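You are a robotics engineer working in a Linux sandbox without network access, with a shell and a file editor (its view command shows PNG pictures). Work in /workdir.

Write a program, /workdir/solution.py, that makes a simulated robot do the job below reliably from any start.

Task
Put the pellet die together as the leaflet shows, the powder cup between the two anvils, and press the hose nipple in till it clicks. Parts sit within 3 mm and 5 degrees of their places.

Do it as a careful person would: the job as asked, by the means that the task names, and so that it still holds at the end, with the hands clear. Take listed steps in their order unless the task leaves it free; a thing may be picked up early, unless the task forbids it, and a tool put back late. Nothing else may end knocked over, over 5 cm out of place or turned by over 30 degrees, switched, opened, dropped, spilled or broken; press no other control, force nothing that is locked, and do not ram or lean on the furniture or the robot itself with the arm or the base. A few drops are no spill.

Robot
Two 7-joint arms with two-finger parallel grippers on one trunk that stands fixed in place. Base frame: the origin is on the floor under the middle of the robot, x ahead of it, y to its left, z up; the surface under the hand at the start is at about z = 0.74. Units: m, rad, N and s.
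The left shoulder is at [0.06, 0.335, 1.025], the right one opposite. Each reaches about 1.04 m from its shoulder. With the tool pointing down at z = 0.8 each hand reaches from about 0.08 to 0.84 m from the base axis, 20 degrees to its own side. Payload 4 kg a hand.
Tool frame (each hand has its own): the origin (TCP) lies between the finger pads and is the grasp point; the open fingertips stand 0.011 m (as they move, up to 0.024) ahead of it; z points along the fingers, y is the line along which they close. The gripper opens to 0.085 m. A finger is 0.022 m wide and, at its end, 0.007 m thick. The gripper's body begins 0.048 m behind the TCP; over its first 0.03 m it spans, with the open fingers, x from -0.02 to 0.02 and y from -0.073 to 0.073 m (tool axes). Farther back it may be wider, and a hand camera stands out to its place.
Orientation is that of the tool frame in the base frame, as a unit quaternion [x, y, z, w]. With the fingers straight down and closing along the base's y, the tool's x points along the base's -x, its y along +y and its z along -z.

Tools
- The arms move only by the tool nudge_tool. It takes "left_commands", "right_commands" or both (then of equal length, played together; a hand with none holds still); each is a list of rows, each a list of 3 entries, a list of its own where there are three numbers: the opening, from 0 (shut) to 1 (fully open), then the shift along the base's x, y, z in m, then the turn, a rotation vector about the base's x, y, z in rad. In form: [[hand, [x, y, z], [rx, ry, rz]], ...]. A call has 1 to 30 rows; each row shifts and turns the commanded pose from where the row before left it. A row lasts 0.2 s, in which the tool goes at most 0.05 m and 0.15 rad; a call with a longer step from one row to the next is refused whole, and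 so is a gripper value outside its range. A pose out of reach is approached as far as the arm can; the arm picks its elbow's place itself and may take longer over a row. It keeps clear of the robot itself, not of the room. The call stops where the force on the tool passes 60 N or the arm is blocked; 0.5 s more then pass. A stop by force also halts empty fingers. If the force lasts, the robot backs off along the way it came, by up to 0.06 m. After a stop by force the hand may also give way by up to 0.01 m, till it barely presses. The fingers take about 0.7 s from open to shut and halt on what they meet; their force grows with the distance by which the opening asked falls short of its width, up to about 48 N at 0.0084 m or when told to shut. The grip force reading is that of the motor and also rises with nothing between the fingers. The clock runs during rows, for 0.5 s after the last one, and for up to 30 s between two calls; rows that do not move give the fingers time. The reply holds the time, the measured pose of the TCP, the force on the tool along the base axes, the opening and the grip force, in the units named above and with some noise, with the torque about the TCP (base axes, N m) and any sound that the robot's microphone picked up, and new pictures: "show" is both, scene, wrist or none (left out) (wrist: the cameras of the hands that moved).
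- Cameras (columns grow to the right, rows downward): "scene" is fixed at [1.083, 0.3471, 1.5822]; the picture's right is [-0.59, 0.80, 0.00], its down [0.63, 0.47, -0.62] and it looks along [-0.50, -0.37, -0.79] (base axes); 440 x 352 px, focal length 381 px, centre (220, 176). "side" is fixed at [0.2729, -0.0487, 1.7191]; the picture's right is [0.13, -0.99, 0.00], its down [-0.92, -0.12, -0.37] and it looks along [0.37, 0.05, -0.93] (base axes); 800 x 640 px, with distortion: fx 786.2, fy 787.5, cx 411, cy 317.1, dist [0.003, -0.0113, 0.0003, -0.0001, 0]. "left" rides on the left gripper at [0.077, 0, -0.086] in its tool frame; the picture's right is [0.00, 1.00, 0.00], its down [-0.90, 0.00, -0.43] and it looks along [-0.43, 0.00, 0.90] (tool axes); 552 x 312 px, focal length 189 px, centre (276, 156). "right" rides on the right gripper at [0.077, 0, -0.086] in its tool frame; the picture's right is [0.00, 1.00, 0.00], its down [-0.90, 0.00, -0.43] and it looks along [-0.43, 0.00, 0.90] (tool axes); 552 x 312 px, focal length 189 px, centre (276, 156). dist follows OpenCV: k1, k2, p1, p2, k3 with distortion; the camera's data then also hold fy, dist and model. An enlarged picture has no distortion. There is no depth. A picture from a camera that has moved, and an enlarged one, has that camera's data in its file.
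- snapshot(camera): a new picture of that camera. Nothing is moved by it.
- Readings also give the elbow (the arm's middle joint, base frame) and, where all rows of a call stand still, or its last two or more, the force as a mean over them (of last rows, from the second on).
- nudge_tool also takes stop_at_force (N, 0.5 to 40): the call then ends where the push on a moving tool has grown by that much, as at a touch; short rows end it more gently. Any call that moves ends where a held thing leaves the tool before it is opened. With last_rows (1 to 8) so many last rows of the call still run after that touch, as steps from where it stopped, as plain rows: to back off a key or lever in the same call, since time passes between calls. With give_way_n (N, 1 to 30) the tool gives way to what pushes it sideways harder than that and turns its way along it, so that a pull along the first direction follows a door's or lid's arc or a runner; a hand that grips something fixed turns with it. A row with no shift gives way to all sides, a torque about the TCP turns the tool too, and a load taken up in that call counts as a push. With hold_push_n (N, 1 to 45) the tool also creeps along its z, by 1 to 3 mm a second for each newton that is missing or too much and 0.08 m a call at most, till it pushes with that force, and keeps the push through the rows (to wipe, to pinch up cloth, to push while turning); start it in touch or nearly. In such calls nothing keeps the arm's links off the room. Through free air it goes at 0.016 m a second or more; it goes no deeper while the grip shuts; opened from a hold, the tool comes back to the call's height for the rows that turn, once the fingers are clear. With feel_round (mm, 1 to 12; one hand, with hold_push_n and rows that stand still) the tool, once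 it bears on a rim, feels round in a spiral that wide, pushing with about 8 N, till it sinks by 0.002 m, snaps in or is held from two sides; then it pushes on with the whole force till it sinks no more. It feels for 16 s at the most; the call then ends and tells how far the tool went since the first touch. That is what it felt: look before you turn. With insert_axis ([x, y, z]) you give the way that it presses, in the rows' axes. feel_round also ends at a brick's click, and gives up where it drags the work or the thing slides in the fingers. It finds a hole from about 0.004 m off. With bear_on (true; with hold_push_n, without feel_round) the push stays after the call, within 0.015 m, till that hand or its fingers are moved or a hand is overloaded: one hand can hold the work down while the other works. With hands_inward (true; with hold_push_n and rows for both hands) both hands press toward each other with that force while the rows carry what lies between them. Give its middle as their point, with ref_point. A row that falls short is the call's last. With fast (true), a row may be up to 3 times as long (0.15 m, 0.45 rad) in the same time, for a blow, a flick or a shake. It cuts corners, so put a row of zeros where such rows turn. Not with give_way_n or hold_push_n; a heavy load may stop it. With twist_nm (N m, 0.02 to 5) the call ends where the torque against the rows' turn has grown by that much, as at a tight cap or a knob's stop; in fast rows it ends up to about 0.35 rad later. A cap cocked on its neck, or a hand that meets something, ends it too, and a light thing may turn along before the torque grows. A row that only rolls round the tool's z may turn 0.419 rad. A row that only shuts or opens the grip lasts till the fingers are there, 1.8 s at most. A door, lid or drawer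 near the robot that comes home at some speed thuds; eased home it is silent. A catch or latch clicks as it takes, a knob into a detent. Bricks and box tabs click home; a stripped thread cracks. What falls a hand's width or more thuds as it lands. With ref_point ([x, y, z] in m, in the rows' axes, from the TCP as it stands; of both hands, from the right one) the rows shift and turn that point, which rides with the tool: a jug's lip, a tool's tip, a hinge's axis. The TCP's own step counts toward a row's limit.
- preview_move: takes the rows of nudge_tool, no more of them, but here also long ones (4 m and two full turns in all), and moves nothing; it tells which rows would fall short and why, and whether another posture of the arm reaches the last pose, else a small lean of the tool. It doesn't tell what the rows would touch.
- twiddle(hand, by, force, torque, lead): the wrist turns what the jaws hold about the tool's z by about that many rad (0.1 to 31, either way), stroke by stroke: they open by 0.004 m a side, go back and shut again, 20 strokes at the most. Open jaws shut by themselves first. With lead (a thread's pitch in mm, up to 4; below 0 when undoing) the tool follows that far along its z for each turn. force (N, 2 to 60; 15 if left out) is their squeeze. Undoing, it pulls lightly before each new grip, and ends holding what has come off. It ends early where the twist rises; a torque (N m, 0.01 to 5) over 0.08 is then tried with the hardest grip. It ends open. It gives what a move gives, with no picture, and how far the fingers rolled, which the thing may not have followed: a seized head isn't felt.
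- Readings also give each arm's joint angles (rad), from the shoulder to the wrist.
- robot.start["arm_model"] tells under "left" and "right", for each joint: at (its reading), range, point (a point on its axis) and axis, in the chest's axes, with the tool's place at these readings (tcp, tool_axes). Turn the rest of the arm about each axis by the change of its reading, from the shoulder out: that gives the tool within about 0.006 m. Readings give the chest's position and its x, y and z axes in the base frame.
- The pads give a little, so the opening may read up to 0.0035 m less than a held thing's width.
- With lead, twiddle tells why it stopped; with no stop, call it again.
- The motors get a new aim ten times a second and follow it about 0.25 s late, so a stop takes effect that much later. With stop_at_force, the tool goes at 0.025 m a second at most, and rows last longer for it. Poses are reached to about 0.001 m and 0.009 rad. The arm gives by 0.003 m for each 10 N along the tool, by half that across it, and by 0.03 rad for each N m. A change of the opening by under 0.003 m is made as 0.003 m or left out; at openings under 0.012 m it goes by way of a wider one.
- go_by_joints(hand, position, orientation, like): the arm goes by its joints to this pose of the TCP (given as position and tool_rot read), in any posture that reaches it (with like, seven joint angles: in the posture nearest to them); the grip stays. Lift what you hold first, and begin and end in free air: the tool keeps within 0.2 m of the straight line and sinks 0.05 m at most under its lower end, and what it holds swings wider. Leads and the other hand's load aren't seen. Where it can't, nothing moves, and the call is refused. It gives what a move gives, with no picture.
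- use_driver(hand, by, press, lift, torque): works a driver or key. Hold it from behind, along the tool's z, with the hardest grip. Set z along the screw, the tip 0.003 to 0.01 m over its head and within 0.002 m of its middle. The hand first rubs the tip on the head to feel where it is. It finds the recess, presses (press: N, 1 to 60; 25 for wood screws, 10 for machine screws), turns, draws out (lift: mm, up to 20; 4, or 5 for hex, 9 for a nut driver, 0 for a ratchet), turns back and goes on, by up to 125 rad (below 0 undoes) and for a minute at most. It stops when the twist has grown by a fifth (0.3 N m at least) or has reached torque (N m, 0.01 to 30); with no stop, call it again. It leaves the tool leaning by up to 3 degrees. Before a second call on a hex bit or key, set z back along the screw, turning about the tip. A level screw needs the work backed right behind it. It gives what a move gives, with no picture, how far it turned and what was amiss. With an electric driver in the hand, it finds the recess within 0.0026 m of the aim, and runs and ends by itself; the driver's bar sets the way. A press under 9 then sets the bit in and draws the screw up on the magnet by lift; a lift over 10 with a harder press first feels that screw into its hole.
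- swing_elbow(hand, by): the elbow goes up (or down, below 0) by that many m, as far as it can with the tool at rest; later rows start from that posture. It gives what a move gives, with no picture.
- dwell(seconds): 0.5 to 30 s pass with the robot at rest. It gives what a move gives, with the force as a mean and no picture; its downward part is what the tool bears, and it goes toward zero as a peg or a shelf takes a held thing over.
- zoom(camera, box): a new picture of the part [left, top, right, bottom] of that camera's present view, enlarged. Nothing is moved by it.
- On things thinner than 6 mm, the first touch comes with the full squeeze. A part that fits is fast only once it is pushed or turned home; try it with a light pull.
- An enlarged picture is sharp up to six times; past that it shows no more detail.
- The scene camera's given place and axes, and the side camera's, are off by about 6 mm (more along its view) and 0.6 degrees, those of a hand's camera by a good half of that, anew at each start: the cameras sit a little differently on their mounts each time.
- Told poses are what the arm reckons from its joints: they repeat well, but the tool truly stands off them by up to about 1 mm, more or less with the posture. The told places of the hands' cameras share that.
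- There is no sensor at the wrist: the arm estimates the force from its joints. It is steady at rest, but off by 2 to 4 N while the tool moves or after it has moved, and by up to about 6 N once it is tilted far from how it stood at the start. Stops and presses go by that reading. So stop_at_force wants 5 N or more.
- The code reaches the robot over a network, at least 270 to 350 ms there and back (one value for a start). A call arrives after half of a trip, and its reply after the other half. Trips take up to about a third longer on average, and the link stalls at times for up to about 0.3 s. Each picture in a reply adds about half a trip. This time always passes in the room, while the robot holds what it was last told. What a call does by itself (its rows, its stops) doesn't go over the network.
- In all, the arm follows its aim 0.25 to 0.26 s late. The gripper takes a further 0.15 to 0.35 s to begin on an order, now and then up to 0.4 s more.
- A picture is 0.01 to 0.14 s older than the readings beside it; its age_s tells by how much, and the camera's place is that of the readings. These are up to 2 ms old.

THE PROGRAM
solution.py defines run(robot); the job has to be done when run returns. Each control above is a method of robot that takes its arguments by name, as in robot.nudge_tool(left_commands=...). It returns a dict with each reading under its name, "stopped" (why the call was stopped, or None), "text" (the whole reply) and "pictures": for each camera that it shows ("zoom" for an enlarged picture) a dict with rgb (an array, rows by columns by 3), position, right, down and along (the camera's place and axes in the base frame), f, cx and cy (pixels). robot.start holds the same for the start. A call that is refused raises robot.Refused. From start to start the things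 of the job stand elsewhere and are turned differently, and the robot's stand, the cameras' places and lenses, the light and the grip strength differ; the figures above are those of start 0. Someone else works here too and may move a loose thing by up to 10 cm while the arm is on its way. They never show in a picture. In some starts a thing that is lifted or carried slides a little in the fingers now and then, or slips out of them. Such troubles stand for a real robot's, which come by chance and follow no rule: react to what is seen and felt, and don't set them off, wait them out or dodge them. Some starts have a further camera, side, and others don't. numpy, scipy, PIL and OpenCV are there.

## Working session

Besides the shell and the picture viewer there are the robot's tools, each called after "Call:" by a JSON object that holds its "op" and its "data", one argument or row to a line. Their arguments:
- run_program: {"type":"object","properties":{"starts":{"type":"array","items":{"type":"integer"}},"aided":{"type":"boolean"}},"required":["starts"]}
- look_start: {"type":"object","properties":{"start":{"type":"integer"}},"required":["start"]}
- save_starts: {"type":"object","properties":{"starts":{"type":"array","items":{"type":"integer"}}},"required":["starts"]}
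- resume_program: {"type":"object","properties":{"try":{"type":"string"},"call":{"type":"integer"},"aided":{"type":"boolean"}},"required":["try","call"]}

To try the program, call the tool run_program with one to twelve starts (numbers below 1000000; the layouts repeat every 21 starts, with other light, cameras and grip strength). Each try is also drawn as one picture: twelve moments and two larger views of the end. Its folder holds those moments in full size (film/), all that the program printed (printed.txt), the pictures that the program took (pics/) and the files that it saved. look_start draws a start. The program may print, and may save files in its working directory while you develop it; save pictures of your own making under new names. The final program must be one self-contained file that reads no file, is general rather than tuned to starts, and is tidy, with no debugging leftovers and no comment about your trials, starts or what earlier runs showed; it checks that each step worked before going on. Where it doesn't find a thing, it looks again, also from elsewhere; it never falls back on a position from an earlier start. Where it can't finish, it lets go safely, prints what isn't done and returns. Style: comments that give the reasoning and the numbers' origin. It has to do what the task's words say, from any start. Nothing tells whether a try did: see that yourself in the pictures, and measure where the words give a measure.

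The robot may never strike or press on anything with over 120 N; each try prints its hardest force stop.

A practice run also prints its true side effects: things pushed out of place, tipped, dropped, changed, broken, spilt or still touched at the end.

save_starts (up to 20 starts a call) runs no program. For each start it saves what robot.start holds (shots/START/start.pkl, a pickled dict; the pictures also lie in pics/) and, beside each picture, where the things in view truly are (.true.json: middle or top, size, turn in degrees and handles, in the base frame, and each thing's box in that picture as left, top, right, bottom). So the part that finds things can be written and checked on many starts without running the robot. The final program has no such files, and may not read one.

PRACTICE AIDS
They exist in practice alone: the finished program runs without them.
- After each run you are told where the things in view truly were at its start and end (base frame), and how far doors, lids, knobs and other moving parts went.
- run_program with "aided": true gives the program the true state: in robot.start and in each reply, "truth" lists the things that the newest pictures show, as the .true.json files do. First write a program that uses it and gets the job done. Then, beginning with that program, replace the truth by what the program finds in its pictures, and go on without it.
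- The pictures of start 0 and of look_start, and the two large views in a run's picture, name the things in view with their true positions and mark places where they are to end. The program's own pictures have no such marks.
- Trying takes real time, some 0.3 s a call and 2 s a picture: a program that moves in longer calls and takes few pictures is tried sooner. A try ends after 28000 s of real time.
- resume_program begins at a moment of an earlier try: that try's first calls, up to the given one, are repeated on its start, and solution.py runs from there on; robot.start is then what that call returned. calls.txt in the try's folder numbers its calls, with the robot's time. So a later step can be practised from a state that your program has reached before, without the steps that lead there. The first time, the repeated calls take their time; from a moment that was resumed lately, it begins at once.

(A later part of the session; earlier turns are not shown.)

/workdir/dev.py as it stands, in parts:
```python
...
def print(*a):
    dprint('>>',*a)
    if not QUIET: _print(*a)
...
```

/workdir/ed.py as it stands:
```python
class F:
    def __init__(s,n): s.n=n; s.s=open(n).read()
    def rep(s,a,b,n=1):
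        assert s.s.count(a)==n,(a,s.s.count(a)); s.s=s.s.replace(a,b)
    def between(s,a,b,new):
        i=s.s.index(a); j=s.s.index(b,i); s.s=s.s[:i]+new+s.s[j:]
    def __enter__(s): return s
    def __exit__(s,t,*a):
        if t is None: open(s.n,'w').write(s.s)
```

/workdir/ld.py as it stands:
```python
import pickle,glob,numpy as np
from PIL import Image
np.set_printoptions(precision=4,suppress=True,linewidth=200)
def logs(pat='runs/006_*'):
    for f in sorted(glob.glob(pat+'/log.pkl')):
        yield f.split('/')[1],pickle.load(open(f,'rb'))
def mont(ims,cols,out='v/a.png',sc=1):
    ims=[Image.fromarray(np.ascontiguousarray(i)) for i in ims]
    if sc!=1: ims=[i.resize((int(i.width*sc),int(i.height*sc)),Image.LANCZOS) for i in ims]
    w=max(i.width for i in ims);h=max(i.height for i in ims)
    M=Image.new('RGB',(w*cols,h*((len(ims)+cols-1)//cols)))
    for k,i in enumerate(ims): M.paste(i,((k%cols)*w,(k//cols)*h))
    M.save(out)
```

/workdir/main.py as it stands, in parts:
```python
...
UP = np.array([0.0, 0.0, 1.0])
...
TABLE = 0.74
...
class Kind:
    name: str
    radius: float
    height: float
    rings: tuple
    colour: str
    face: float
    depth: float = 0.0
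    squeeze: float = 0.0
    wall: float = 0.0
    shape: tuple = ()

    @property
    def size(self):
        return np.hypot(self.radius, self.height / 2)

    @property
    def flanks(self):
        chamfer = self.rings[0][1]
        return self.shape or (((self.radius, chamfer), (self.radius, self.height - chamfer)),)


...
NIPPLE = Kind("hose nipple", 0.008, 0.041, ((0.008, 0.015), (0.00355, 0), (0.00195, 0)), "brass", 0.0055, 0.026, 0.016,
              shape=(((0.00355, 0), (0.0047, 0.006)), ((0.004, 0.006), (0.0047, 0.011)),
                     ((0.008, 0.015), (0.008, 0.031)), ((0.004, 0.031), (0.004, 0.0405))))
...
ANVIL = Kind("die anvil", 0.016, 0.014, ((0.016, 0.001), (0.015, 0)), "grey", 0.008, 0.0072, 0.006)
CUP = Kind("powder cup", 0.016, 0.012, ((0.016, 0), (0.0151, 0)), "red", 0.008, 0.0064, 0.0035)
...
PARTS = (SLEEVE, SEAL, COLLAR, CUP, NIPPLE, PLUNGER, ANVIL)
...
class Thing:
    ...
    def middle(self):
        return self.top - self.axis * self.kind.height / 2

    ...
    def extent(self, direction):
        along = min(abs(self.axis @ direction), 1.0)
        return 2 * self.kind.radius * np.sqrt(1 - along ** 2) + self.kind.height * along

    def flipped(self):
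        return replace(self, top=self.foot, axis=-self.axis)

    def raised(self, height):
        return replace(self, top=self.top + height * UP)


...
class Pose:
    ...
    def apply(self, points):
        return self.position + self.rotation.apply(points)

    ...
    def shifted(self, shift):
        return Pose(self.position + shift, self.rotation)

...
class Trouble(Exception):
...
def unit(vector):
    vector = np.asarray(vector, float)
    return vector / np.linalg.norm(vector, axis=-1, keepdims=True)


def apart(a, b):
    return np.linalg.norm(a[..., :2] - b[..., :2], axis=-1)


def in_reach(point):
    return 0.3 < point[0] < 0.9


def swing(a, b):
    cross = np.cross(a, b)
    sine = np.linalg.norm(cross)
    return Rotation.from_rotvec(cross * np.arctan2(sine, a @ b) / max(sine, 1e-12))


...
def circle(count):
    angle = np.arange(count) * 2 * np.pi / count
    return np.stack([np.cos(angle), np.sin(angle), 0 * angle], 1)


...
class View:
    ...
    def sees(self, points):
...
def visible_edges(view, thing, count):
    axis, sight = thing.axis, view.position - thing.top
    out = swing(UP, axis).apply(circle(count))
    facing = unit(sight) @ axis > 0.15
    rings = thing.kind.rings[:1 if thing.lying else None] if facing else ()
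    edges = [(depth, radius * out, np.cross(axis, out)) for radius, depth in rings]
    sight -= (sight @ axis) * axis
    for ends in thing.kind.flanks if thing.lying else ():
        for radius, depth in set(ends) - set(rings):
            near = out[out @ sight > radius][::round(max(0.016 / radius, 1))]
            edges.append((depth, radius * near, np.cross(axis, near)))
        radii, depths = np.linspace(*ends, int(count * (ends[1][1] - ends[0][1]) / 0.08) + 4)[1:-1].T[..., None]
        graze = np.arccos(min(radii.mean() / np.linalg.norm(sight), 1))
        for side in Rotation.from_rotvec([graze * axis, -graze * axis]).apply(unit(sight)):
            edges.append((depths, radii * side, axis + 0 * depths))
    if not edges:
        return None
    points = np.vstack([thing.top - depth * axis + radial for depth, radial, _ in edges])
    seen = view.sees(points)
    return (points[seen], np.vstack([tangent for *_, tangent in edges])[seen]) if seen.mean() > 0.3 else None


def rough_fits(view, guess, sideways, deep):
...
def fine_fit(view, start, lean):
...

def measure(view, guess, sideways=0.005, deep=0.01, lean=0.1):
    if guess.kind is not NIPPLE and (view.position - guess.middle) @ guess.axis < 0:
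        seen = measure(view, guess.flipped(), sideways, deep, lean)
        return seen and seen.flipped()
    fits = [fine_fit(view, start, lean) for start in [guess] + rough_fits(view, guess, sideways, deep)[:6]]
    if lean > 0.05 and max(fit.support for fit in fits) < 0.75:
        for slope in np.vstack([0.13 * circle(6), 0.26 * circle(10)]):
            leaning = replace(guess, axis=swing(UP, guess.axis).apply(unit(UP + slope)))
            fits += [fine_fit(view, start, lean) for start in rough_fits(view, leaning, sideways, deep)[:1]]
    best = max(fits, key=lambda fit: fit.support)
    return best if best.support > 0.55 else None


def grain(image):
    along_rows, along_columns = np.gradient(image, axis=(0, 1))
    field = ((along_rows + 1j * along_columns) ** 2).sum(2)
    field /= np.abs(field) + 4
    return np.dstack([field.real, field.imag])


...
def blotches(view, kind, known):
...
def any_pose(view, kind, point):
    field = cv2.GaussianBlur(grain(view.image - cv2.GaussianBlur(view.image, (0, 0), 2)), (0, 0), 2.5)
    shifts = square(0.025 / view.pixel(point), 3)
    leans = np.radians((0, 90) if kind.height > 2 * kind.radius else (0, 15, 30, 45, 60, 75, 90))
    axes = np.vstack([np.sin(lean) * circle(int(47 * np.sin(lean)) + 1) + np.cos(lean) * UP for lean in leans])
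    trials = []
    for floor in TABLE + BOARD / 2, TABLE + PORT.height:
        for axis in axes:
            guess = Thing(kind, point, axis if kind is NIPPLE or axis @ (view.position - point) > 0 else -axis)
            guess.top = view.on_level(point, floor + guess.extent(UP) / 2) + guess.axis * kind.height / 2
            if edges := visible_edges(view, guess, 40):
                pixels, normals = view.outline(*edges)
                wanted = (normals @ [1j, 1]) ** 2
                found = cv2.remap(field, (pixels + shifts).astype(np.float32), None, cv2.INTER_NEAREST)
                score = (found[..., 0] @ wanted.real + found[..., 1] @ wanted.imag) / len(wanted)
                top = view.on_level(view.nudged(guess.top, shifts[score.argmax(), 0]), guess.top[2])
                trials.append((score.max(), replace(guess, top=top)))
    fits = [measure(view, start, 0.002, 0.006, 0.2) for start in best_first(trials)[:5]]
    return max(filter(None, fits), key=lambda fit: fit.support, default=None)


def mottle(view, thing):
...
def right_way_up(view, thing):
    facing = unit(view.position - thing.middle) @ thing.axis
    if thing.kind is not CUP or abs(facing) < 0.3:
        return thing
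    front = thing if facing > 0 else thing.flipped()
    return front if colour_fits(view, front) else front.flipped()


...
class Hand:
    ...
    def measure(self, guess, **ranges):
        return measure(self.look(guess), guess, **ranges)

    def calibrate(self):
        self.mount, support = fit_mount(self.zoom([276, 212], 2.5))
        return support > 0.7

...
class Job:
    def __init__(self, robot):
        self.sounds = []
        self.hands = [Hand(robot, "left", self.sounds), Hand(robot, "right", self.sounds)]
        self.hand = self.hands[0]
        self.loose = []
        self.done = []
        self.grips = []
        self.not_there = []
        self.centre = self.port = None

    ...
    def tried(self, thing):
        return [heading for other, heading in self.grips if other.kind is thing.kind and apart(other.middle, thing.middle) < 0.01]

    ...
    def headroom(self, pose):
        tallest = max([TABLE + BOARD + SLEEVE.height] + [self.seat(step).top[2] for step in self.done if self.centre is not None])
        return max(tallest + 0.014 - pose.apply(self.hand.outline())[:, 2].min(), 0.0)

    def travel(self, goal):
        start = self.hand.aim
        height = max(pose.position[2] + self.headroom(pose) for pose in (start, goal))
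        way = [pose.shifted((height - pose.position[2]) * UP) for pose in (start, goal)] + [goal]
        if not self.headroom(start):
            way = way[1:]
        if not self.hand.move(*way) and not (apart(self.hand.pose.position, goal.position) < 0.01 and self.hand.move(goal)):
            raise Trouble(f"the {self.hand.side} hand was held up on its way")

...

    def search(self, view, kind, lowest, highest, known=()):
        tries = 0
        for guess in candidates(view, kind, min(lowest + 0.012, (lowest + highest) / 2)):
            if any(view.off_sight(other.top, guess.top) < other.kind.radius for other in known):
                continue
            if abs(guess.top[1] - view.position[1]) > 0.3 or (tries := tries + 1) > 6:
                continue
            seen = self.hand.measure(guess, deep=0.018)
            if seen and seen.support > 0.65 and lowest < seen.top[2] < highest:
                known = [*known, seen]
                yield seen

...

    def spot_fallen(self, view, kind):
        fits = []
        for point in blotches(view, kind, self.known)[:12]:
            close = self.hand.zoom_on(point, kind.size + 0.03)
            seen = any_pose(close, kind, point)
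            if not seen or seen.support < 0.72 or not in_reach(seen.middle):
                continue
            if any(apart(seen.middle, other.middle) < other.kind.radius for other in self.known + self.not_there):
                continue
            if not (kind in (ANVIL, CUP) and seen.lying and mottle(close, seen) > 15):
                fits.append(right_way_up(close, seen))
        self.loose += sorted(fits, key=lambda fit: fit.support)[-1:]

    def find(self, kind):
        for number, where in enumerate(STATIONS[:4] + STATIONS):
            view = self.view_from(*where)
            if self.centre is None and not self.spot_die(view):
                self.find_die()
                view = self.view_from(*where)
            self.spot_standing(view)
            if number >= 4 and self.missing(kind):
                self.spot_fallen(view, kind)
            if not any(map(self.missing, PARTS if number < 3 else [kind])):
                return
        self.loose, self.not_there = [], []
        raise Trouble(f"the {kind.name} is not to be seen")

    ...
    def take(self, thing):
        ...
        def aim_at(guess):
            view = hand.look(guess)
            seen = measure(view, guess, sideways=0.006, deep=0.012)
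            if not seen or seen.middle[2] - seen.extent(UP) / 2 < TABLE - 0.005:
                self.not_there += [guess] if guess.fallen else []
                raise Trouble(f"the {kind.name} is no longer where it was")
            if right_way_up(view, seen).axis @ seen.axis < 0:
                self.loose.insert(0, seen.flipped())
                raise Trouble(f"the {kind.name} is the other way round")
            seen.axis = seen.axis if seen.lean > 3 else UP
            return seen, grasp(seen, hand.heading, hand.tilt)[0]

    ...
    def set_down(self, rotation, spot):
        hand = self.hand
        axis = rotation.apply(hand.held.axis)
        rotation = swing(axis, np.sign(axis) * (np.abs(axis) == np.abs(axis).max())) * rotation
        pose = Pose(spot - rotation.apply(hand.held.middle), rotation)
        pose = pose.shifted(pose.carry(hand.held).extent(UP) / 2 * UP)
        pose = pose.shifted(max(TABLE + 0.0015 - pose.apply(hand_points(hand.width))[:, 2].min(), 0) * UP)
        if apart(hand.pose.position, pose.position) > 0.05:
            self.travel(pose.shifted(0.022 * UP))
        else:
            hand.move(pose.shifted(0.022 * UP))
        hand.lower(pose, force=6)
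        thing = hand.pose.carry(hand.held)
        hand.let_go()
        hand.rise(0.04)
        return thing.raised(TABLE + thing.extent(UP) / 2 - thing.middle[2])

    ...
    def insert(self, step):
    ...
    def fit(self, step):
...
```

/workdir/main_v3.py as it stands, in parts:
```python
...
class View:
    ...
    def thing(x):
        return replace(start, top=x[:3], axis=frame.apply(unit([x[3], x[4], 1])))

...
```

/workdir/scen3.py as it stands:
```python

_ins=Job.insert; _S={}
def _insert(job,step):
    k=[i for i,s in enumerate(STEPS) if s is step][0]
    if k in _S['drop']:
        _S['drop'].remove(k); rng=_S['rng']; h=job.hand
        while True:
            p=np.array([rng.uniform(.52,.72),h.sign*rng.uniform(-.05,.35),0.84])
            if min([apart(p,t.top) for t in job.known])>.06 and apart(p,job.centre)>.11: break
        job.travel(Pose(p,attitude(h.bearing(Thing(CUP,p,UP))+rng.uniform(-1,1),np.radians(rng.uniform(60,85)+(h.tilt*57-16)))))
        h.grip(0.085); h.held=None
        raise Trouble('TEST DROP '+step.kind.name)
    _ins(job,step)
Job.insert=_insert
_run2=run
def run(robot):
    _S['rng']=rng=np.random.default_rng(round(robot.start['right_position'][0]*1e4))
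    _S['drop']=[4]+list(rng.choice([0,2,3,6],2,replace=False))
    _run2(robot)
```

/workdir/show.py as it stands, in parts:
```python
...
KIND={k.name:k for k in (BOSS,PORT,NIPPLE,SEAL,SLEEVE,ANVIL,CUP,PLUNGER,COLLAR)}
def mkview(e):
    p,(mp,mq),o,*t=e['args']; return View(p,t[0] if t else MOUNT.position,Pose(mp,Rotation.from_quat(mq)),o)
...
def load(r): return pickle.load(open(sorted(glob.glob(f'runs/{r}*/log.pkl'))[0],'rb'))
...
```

View /workdir/v/a.png

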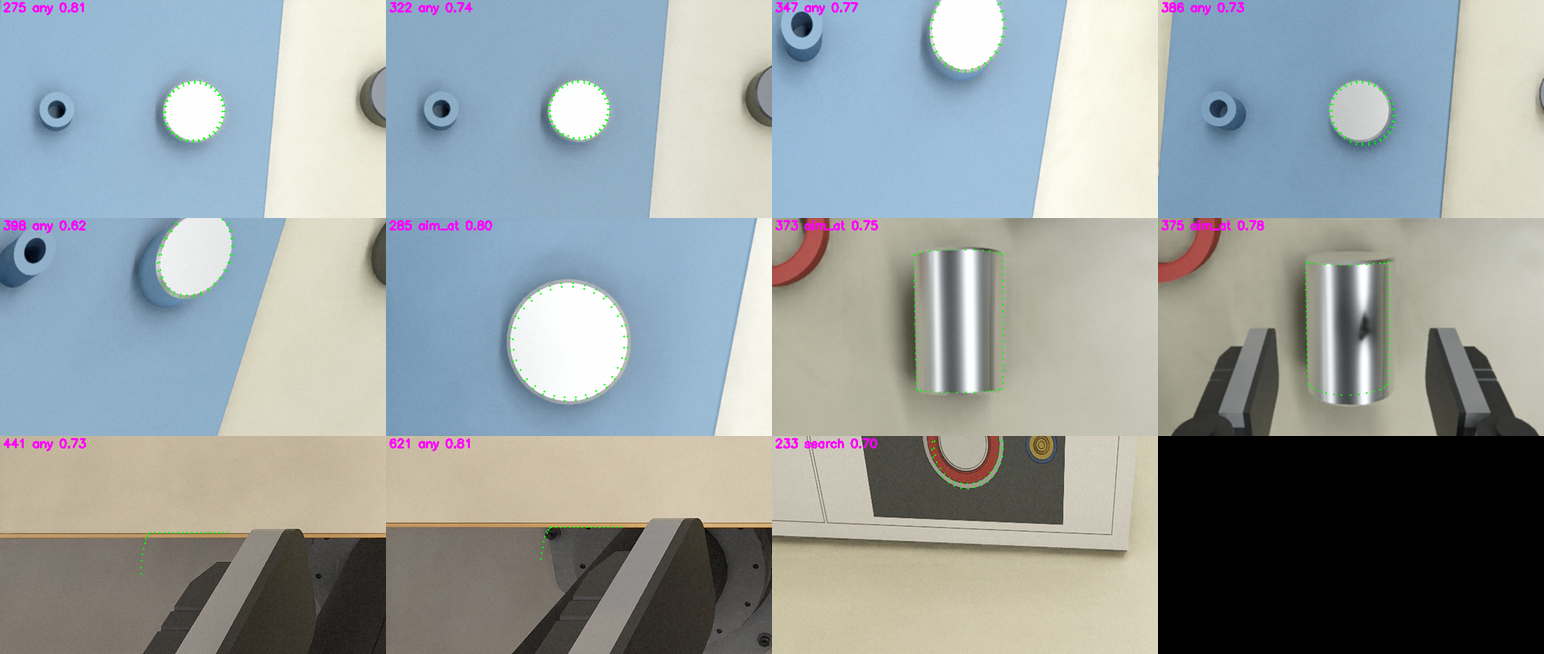

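```bash
cd /workdir && python - <<'E'
from ed import F
with F('main.py') as f:
    f.rep('''    facing = unit(sight) @ axis > 0.15
    rings = thing.kind.rings[:1 if thing.lying else None] if facing else ()
''','''    facing = unit(sight) @ axis
    rings = thing.kind.rings[:1 if thing.lying and facing < 0.6 else None] if facing > 0.15 else ()
''')
    f.between('def measure(view, guess','def grain(','''def measure(view, guess, sideways=0.005, deep=0.01, lean=0.1):
    if guess.kind is not NIPPLE and (view.position - guess.middle) @ guess.axis < 0:
        seen = measure(view, guess.flipped(), sideways, deep, lean)
        return seen and seen.flipped()

    def refined(starts):
        fits = [fine_fit(view, start, lean) for start in starts]
        return [fit for fit in fits if fit.support > 0.55 and (fit.kind not in PARTS or fit.bottom > TABLE - 0.005)]

    fits = refined([guess] + rough_fits(view, guess, sideways, deep)[:6])
    if lean > 0.05 and all(fit.support < 0.75 for fit in fits):
        for slope in np.vstack([0.13 * circle(6), 0.26 * circle(10)]):
            leaning = replace(guess, axis=swing(UP, guess.axis).apply(unit(UP + slope)))
            fits += refined(rough_fits(view, leaning, sideways, deep)[:1])
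    return max(fits, key=lambda fit: fit.support, default=None)


''')
    f.rep('''    @property
    def lean(self):''','''    @property
    def bottom(self):
        return self.middle[2] - self.extent(UP) / 2

    @property
    def lean(self):''')
    f.rep("return thing.raised(TABLE + thing.extent(UP) / 2 - thing.middle[2])","return thing.raised(TABLE - thing.bottom)")
    f.rep('''        start = self.hand.aim
        height = max(pose.position[2] + self.headroom(pose) for pose in (start, goal))
        way = [pose.shifted((height - pose.position[2]) * UP) for pose in (start, goal)] + [goal]
        if not self.headroom(start):
            way = way[1:]
''','''        way = [pose.shifted(lift * UP) for pose in (self.hand.aim, goal) if (lift := self.headroom(pose))] + [goal]
''')
    f.between('    def spot_fallen(','    def find(self, kind):','''    def spot_fallen(self, view, kind):
        fits = [self.hand.seek(kind, point) for point in blotches(view, kind, self.known)[:12]]
        fits = [fit for fit in fits if fit and self.credible(fit)
                and all(apart(fit.middle, other.middle) > other.kind.radius for other in self.known)]
        self.loose += sorted(fits, key=lambda fit: fit.support)[-1:]

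''')
    f.rep('''    def search(self, view, kind''','''    def credible(self, thing):
        return thing.support > (0.65 if in_reach(thing.middle) else 0.85) and len(self.tried(thing)) < 3

    def search(self, view, kind''')
    f.rep("if seen and seen.support > 0.65 and lowest < seen.top[2] < highest:","if seen and self.credible(seen) and lowest < seen.top[2] < highest:")
    f.rep("self.loose, self.not_there = [], []","self.loose, self.grips = [], []")
    f.rep("        self.not_there = []\n","")
    f.rep('''    def calibrate(self):''','''    def seek(self, kind, point):
        view = self.zoom_on(point, kind.size + 0.03)
        seen = any_pose(view, kind, point)
        if not seen or not view.sees(np.array([seen.top, seen.middle, seen.foot])).all():
            return None
        if seen.lying and (seen.support < 0.72 or kind in (ANVIL, CUP) and mottle(view, seen) > 15):
            return None
        return right_way_up(view, seen)

    def calibrate(self):''')
    f.rep('''            seen = measure(view, guess, sideways=0.006, deep=0.012)
            if not seen or seen.middle[2] - seen.extent(UP) / 2 < TABLE - 0.005:
                self.not_there += [guess] if guess.fallen else []
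                raise Trouble(f"the {kind.name} is no longer where it was")
            if right_way_up(view, seen).axis @ seen.axis < 0:
                self.loose.insert(0, seen.flipped())
                raise Trouble(f"the {kind.name} is the other way round")
''','''            seen = measure(view, guess, sideways=0.006, deep=0.006 if guess.fallen else 0.012)
            if not seen:
                if guess.fallen and (seen := hand.seek(kind, guess.middle)) and self.credible(seen):
                    self.loose.insert(0, seen)
                raise Trouble(f"the {kind.name} is no longer where it was")
            if right_way_up(view, seen).axis @ seen.axis < 0:
                self.loose.insert(0, seen.flipped())
                raise Trouble(f"the {kind.name} is the other way round")
''')
E
python - <<'E'
import json,glob,numpy as np
X={}
for f in glob.glob('shots/*/pics/*scene*.true.json')+glob.glob('shots/*/pics/*side*.true.json'):
    d=json.load(open(f)); d=d if isinstance(d,list) else d.get('things',d)
    for t in d:
        if 'centre' in t: X.setdefault(t['name'],[]).append(t['centre'])
for k,l in X.items(): l=np.array(l); print(k,l.min(0),l.max(0))
E
cat > fs6.py <<'E'
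from fs import *
class H(Hand):
    def __init__(s,v): s.v=v
    def zoom_on(s,*a): return s.v
sel=sys.argv[1:]
for name,L in logs('runs/02[67]*'):
    if name[-1] not in sel: continue
    out=[]; seenp=[]
    for e in L:
        if e['tag']!='any': continue
        K=KIND[e['kind']]; v=mkview(e)
        key=(K.name,tuple(np.round(e['point'][:2]/.01)),tuple(np.round(v.position[:2],1)))
        if key in seenp: continue
        seenp.append(key)
        tr=[t for t in e['truth'] if K.name in t['name']]
        true=[t for t in tr if apart(np.array(t['centre']),e['point'])<.028]
        if not true and not('res' in e and e['res'][2]>.65): continue
        r=H(v).seek(K,e['point'])
        if true: out.append(f"T{K.name.split()[-1][:3]}{true[0]['tilt']}:"+(f"{r.support:.2f}/{np.linalg.norm(r.middle-true[0]['centre'])*1e3:.0f}mm/{r.lean:.0f}" if r else 'NONE'))
        elif r and r.support>.65 and in_reach(r.middle):
            other=[t['name'] for t in e['truth'] if 'board' not in t['name'] and apart(np.array(t['centre']),r.middle)<.02]
            if not other: out.append(f"FALSE#{e['call']}{K.name.split()[-1][:3]}:{r.support:.2f}@{r.middle.round(2)}")
    print(name[-10:],*out)
E
export OMP_NUM_THREADS=1; (timeout 560 python fs6.py 0 1 2 3 4 > /tmp/a.txt 2>&1 & timeout 560 python fs6.py 5 6 7 8 9 > /tmp/b.txt 2>&1; wait); cat /tmp/a.txt /tmp/b.txt
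```

```text
die base [ 0.648 -0.081  0.758] [0.727 0.143 0.758]
base seal [0.614 0.158 0.756] [0.709 0.377 0.756]
die sleeve [0.5   0.025 0.769] [0.827 0.434 0.775]
sealing collar [0.548 0.122 0.745] [0.898 0.493 0.751]
die anvil [ 0.616 -0.339  0.753] [ 0.77  -0.058  0.753]
garnet powder cup [ 0.619 -0.352  0.752] [ 0.703 -0.135  0.752]
die plunger [ 0.527 -0.277  0.765] [0.892 0.167 0.771]
hose nipple [ 0.685 -0.265  0.77 ] [ 0.771 -0.06   0.77 ]
sleeve board [0.671 0.188 0.747] [0.763 0.411 0.747]
anvil board [ 0.686 -0.304  0.75 ] [ 0.765 -0.1    0.75 ]
026_start0
026_start1
026_start2 Tnip90:0.92/1mm/90
026_start3 Tnip90:NONE Tnip90:0.92/3mm/91 Tsle91:0.87/2mm/89 Tcup180:0.79/2mm/178
027_start1
027_start2 Tnip90:0.91/1mm/91 Tnip90:0.95/1mm/90 Tplu90:0.93/3mm/91 Tplu90:0.92/3mm/90 Tplu90:0.91/3mm/91 Tplu90:0.92/3mm/90 Tplu90:0.86/4mm/89 Tplu90:0.86/3mm/89 Tplu90:0.93/1mm/90 Tplu90:0.91/3mm/90 Tplu90:0.90/1mm/90
027_start4 Tnip90:0.84/2mm/89 Tanv90:NONE Tanv90:NONE Tanv90:0.76/2mm/88 Tplu90:0.92/3mm/89 Tplu90:0.92/3mm/90
027_start5 Tnip90:0.86/4mm/89 Tplu90:0.93/1mm/90
027_start6 Tsle90:0.97/1mm/90
027_start7 Tsle90:0.97/2mm/90 Tsle90:0.98/1mm/90 Tsle90:0.93/2mm/90 Tsle90:0.99/1mm/90
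027_start8 Tsle90:NONE Tcup180:0.62/4mm/179 Tcup180:0.77/3mm/179 Tcup180:0.71/2mm/179 Tcup180:0.62/1mm/180 Tcup180:0.66/4mm/178 Tcup180:0.58/2mm/178 Tcup180:0.66/2mm/178 Tcup180:0.67/1mm/178 Tcup180:0.62/1mm/178
027_start9 Tcup90:0.84/1mm/88 Tcup90:0.73/4mm/91 Tcup90:0.80/2mm/90
```

```bash
cd /workdir && cat > ev2.py <<'E'
from show import *
n=0; far=[]
for name,L in logs('runs/023*'):
    if int(name[-1])%2!=int(sys.argv[1]): continue
    for e in L:
        if e['tag']!='meas' or not e['ok']: continue
        K=replace(KIND[e['kind']],rings=e['rings']); g=Thing(K,*e['guess'])
        r=measure(mkview(e),g,**e['k']); n+=1
        if e['who']=='search' and e['res'][0][0]>.85: far.append((K.name[-7:],round(e['res'][0][0],3),round(e['res'][2],2)))
        if r is None or np.linalg.norm(r.top-e['res'][0])>.0007 or abs(r.support-e['res'][2])>.08:
            print(name[-8:],e['call'],e['who'],K.name,'old',e['res'][0].round(3),round(e['res'][2],2),'new',r and (r.top.round(3),round(r.support,2)))
print(n,far)
E
export OMP_NUM_THREADS=1; (timeout 560 python ev2.py 0 > /tmp/a.txt 2>&1 & timeout 560 python ev2.py 1 > /tmp/b.txt 2>&1; wait); cat /tmp/a.txt /tmp/b.txt | cut -c1-400
```

```text
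_start76 13 search die plunger old [ 0.612 -0.037  0.792] 0.87 new (array([ 0.612, -0.037,  0.793]), np.float64(0.89))
_start78 23 search die plunger old [ 0.653 -0.113  0.773] 0.71 new (array([ 0.652, -0.117,  0.789]), np.float64(0.6))
_start78 24 search die plunger old [ 0.713 -0.188  0.765] 0.97 new (array([ 0.704, -0.189,  0.798]), np.float64(0.57))
_start78 109 search die plunger old [ 0.653 -0.113  0.774] 0.68 new (array([ 0.652, -0.117,  0.789]), np.float64(0.58))
_start78 110 search die plunger old [ 0.713 -0.188  0.765] 0.94 new None
_start82 231 inspect sealing collar old [ 0.686 -0.006  0.851] 0.58 new (array([ 0.686, -0.006,  0.849]), np.float64(0.68))
_start84 20 search die plunger old [ 0.656 -0.158  0.766] 0.94 new (array([ 0.654, -0.161,  0.79 ]), np.float64(0.66))
_start84 22 search die plunger old [ 0.715 -0.234  0.766] 0.92 new None
478 [('plunger', np.float64(0.884), np.float64(0.59)), ('plunger', np.float64(0.889), np.float64(0.98)), ('e anvil', np.float64(0.917), np.float64(0.59)), ('plunger', np.float64(0.881), np.float64(0.57)), ('plunger', np.float64(0.889), np.float64(0.97))]
_start75 18 search die plunger old [ 0.647 -0.101  0.773] 0.72 new (array([ 0.646, -0.106,  0.79 ]), np.float64(0.59))
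_start75 19 search die plunger old [ 0.699 -0.188  0.766] 0.97 new None
_start77 118 inspect die anvil old [ 0.67  -0.035  0.783] 0.6 new (array([ 0.67 , -0.036,  0.789]), np.float64(0.59))
_start77 129 search die plunger old [ 0.647 -0.31   0.767] 0.89 new None
_start79 14 search die plunger old [ 0.796 -0.023  0.789] 0.95 new (array([ 0.796, -0.022,  0.79 ]), np.float64(0.95))
_start79 310 search die plunger old [ 0.626 -0.018  0.764] 0.7 new None
_start81 18 search die plunger old [ 0.655 -0.111  0.773] 0.69 new (array([ 0.653, -0.117,  0.794]), np.float64(0.59))
_start81 19 search die plunger old [ 0.712 -0.185  0.777] 0.69 new None
_start81 110 search die plunger old [ 0.655 -0.112  0.777] 0.71 new (array([ 0.654, -0.114,  0.789]), np.float64(0.58))
_start81 111 search die plunger old [ 0.714 -0.185  0.766] 0.87 new (array([ 0.71 , -0.185,  0.788]), np.float64(0.6))
474 [('plunger', np.float64(0.893), np.float64(0.93)), ('plunger', np.float64(0.887), np.float64(0.56)), ('plunger', np.float64(0.887), np.float64(0.55)), ('plunger', np.float64(0.855), np.float64(0.89)), ('plunger', np.float64(0.856), np.float64(0.9))]
```

```bash
cd /workdir && python - <<'E'
from ed import F
with F('main.py') as f:
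    f.rep("def measure(view, guess, sideways=0.005, deep=0.01, lean=0.1):","def measure(view, guess, sideways=0.005, deep=0.01, lean=0.1, floor=0.0):")
    f.rep("seen = measure(view, guess.flipped(), sideways, deep, lean)","seen = measure(view, guess.flipped(), sideways, deep, lean, floor)")
    f.rep("fit.support > 0.55 and (fit.kind not in PARTS or fit.bottom > TABLE - 0.005)]","fit.support > 0.55 and fit.bottom > floor]")
    f.rep("measure(view, start, 0.002, 0.006, 0.2)","measure(view, start, 0.002, 0.006, 0.2, TABLE - 0.005)")
    f.rep('''            seen = measure(view, guess, sideways=0.006, deep=0.006 if guess.fallen else 0.012)
''','''            seen = measure(view, guess, sideways=0.006, deep=0.006 if guess.fallen else 0.012, floor=TABLE - 0.005)
''')
    f.rep("else 0.85)","else 0.8)")
E
sed -i 's/rng.uniform(60,85)/rng.uniform(55,72)/' scen3.py; cat main.py dev.py > solution.py
```

```text
(no output)
```

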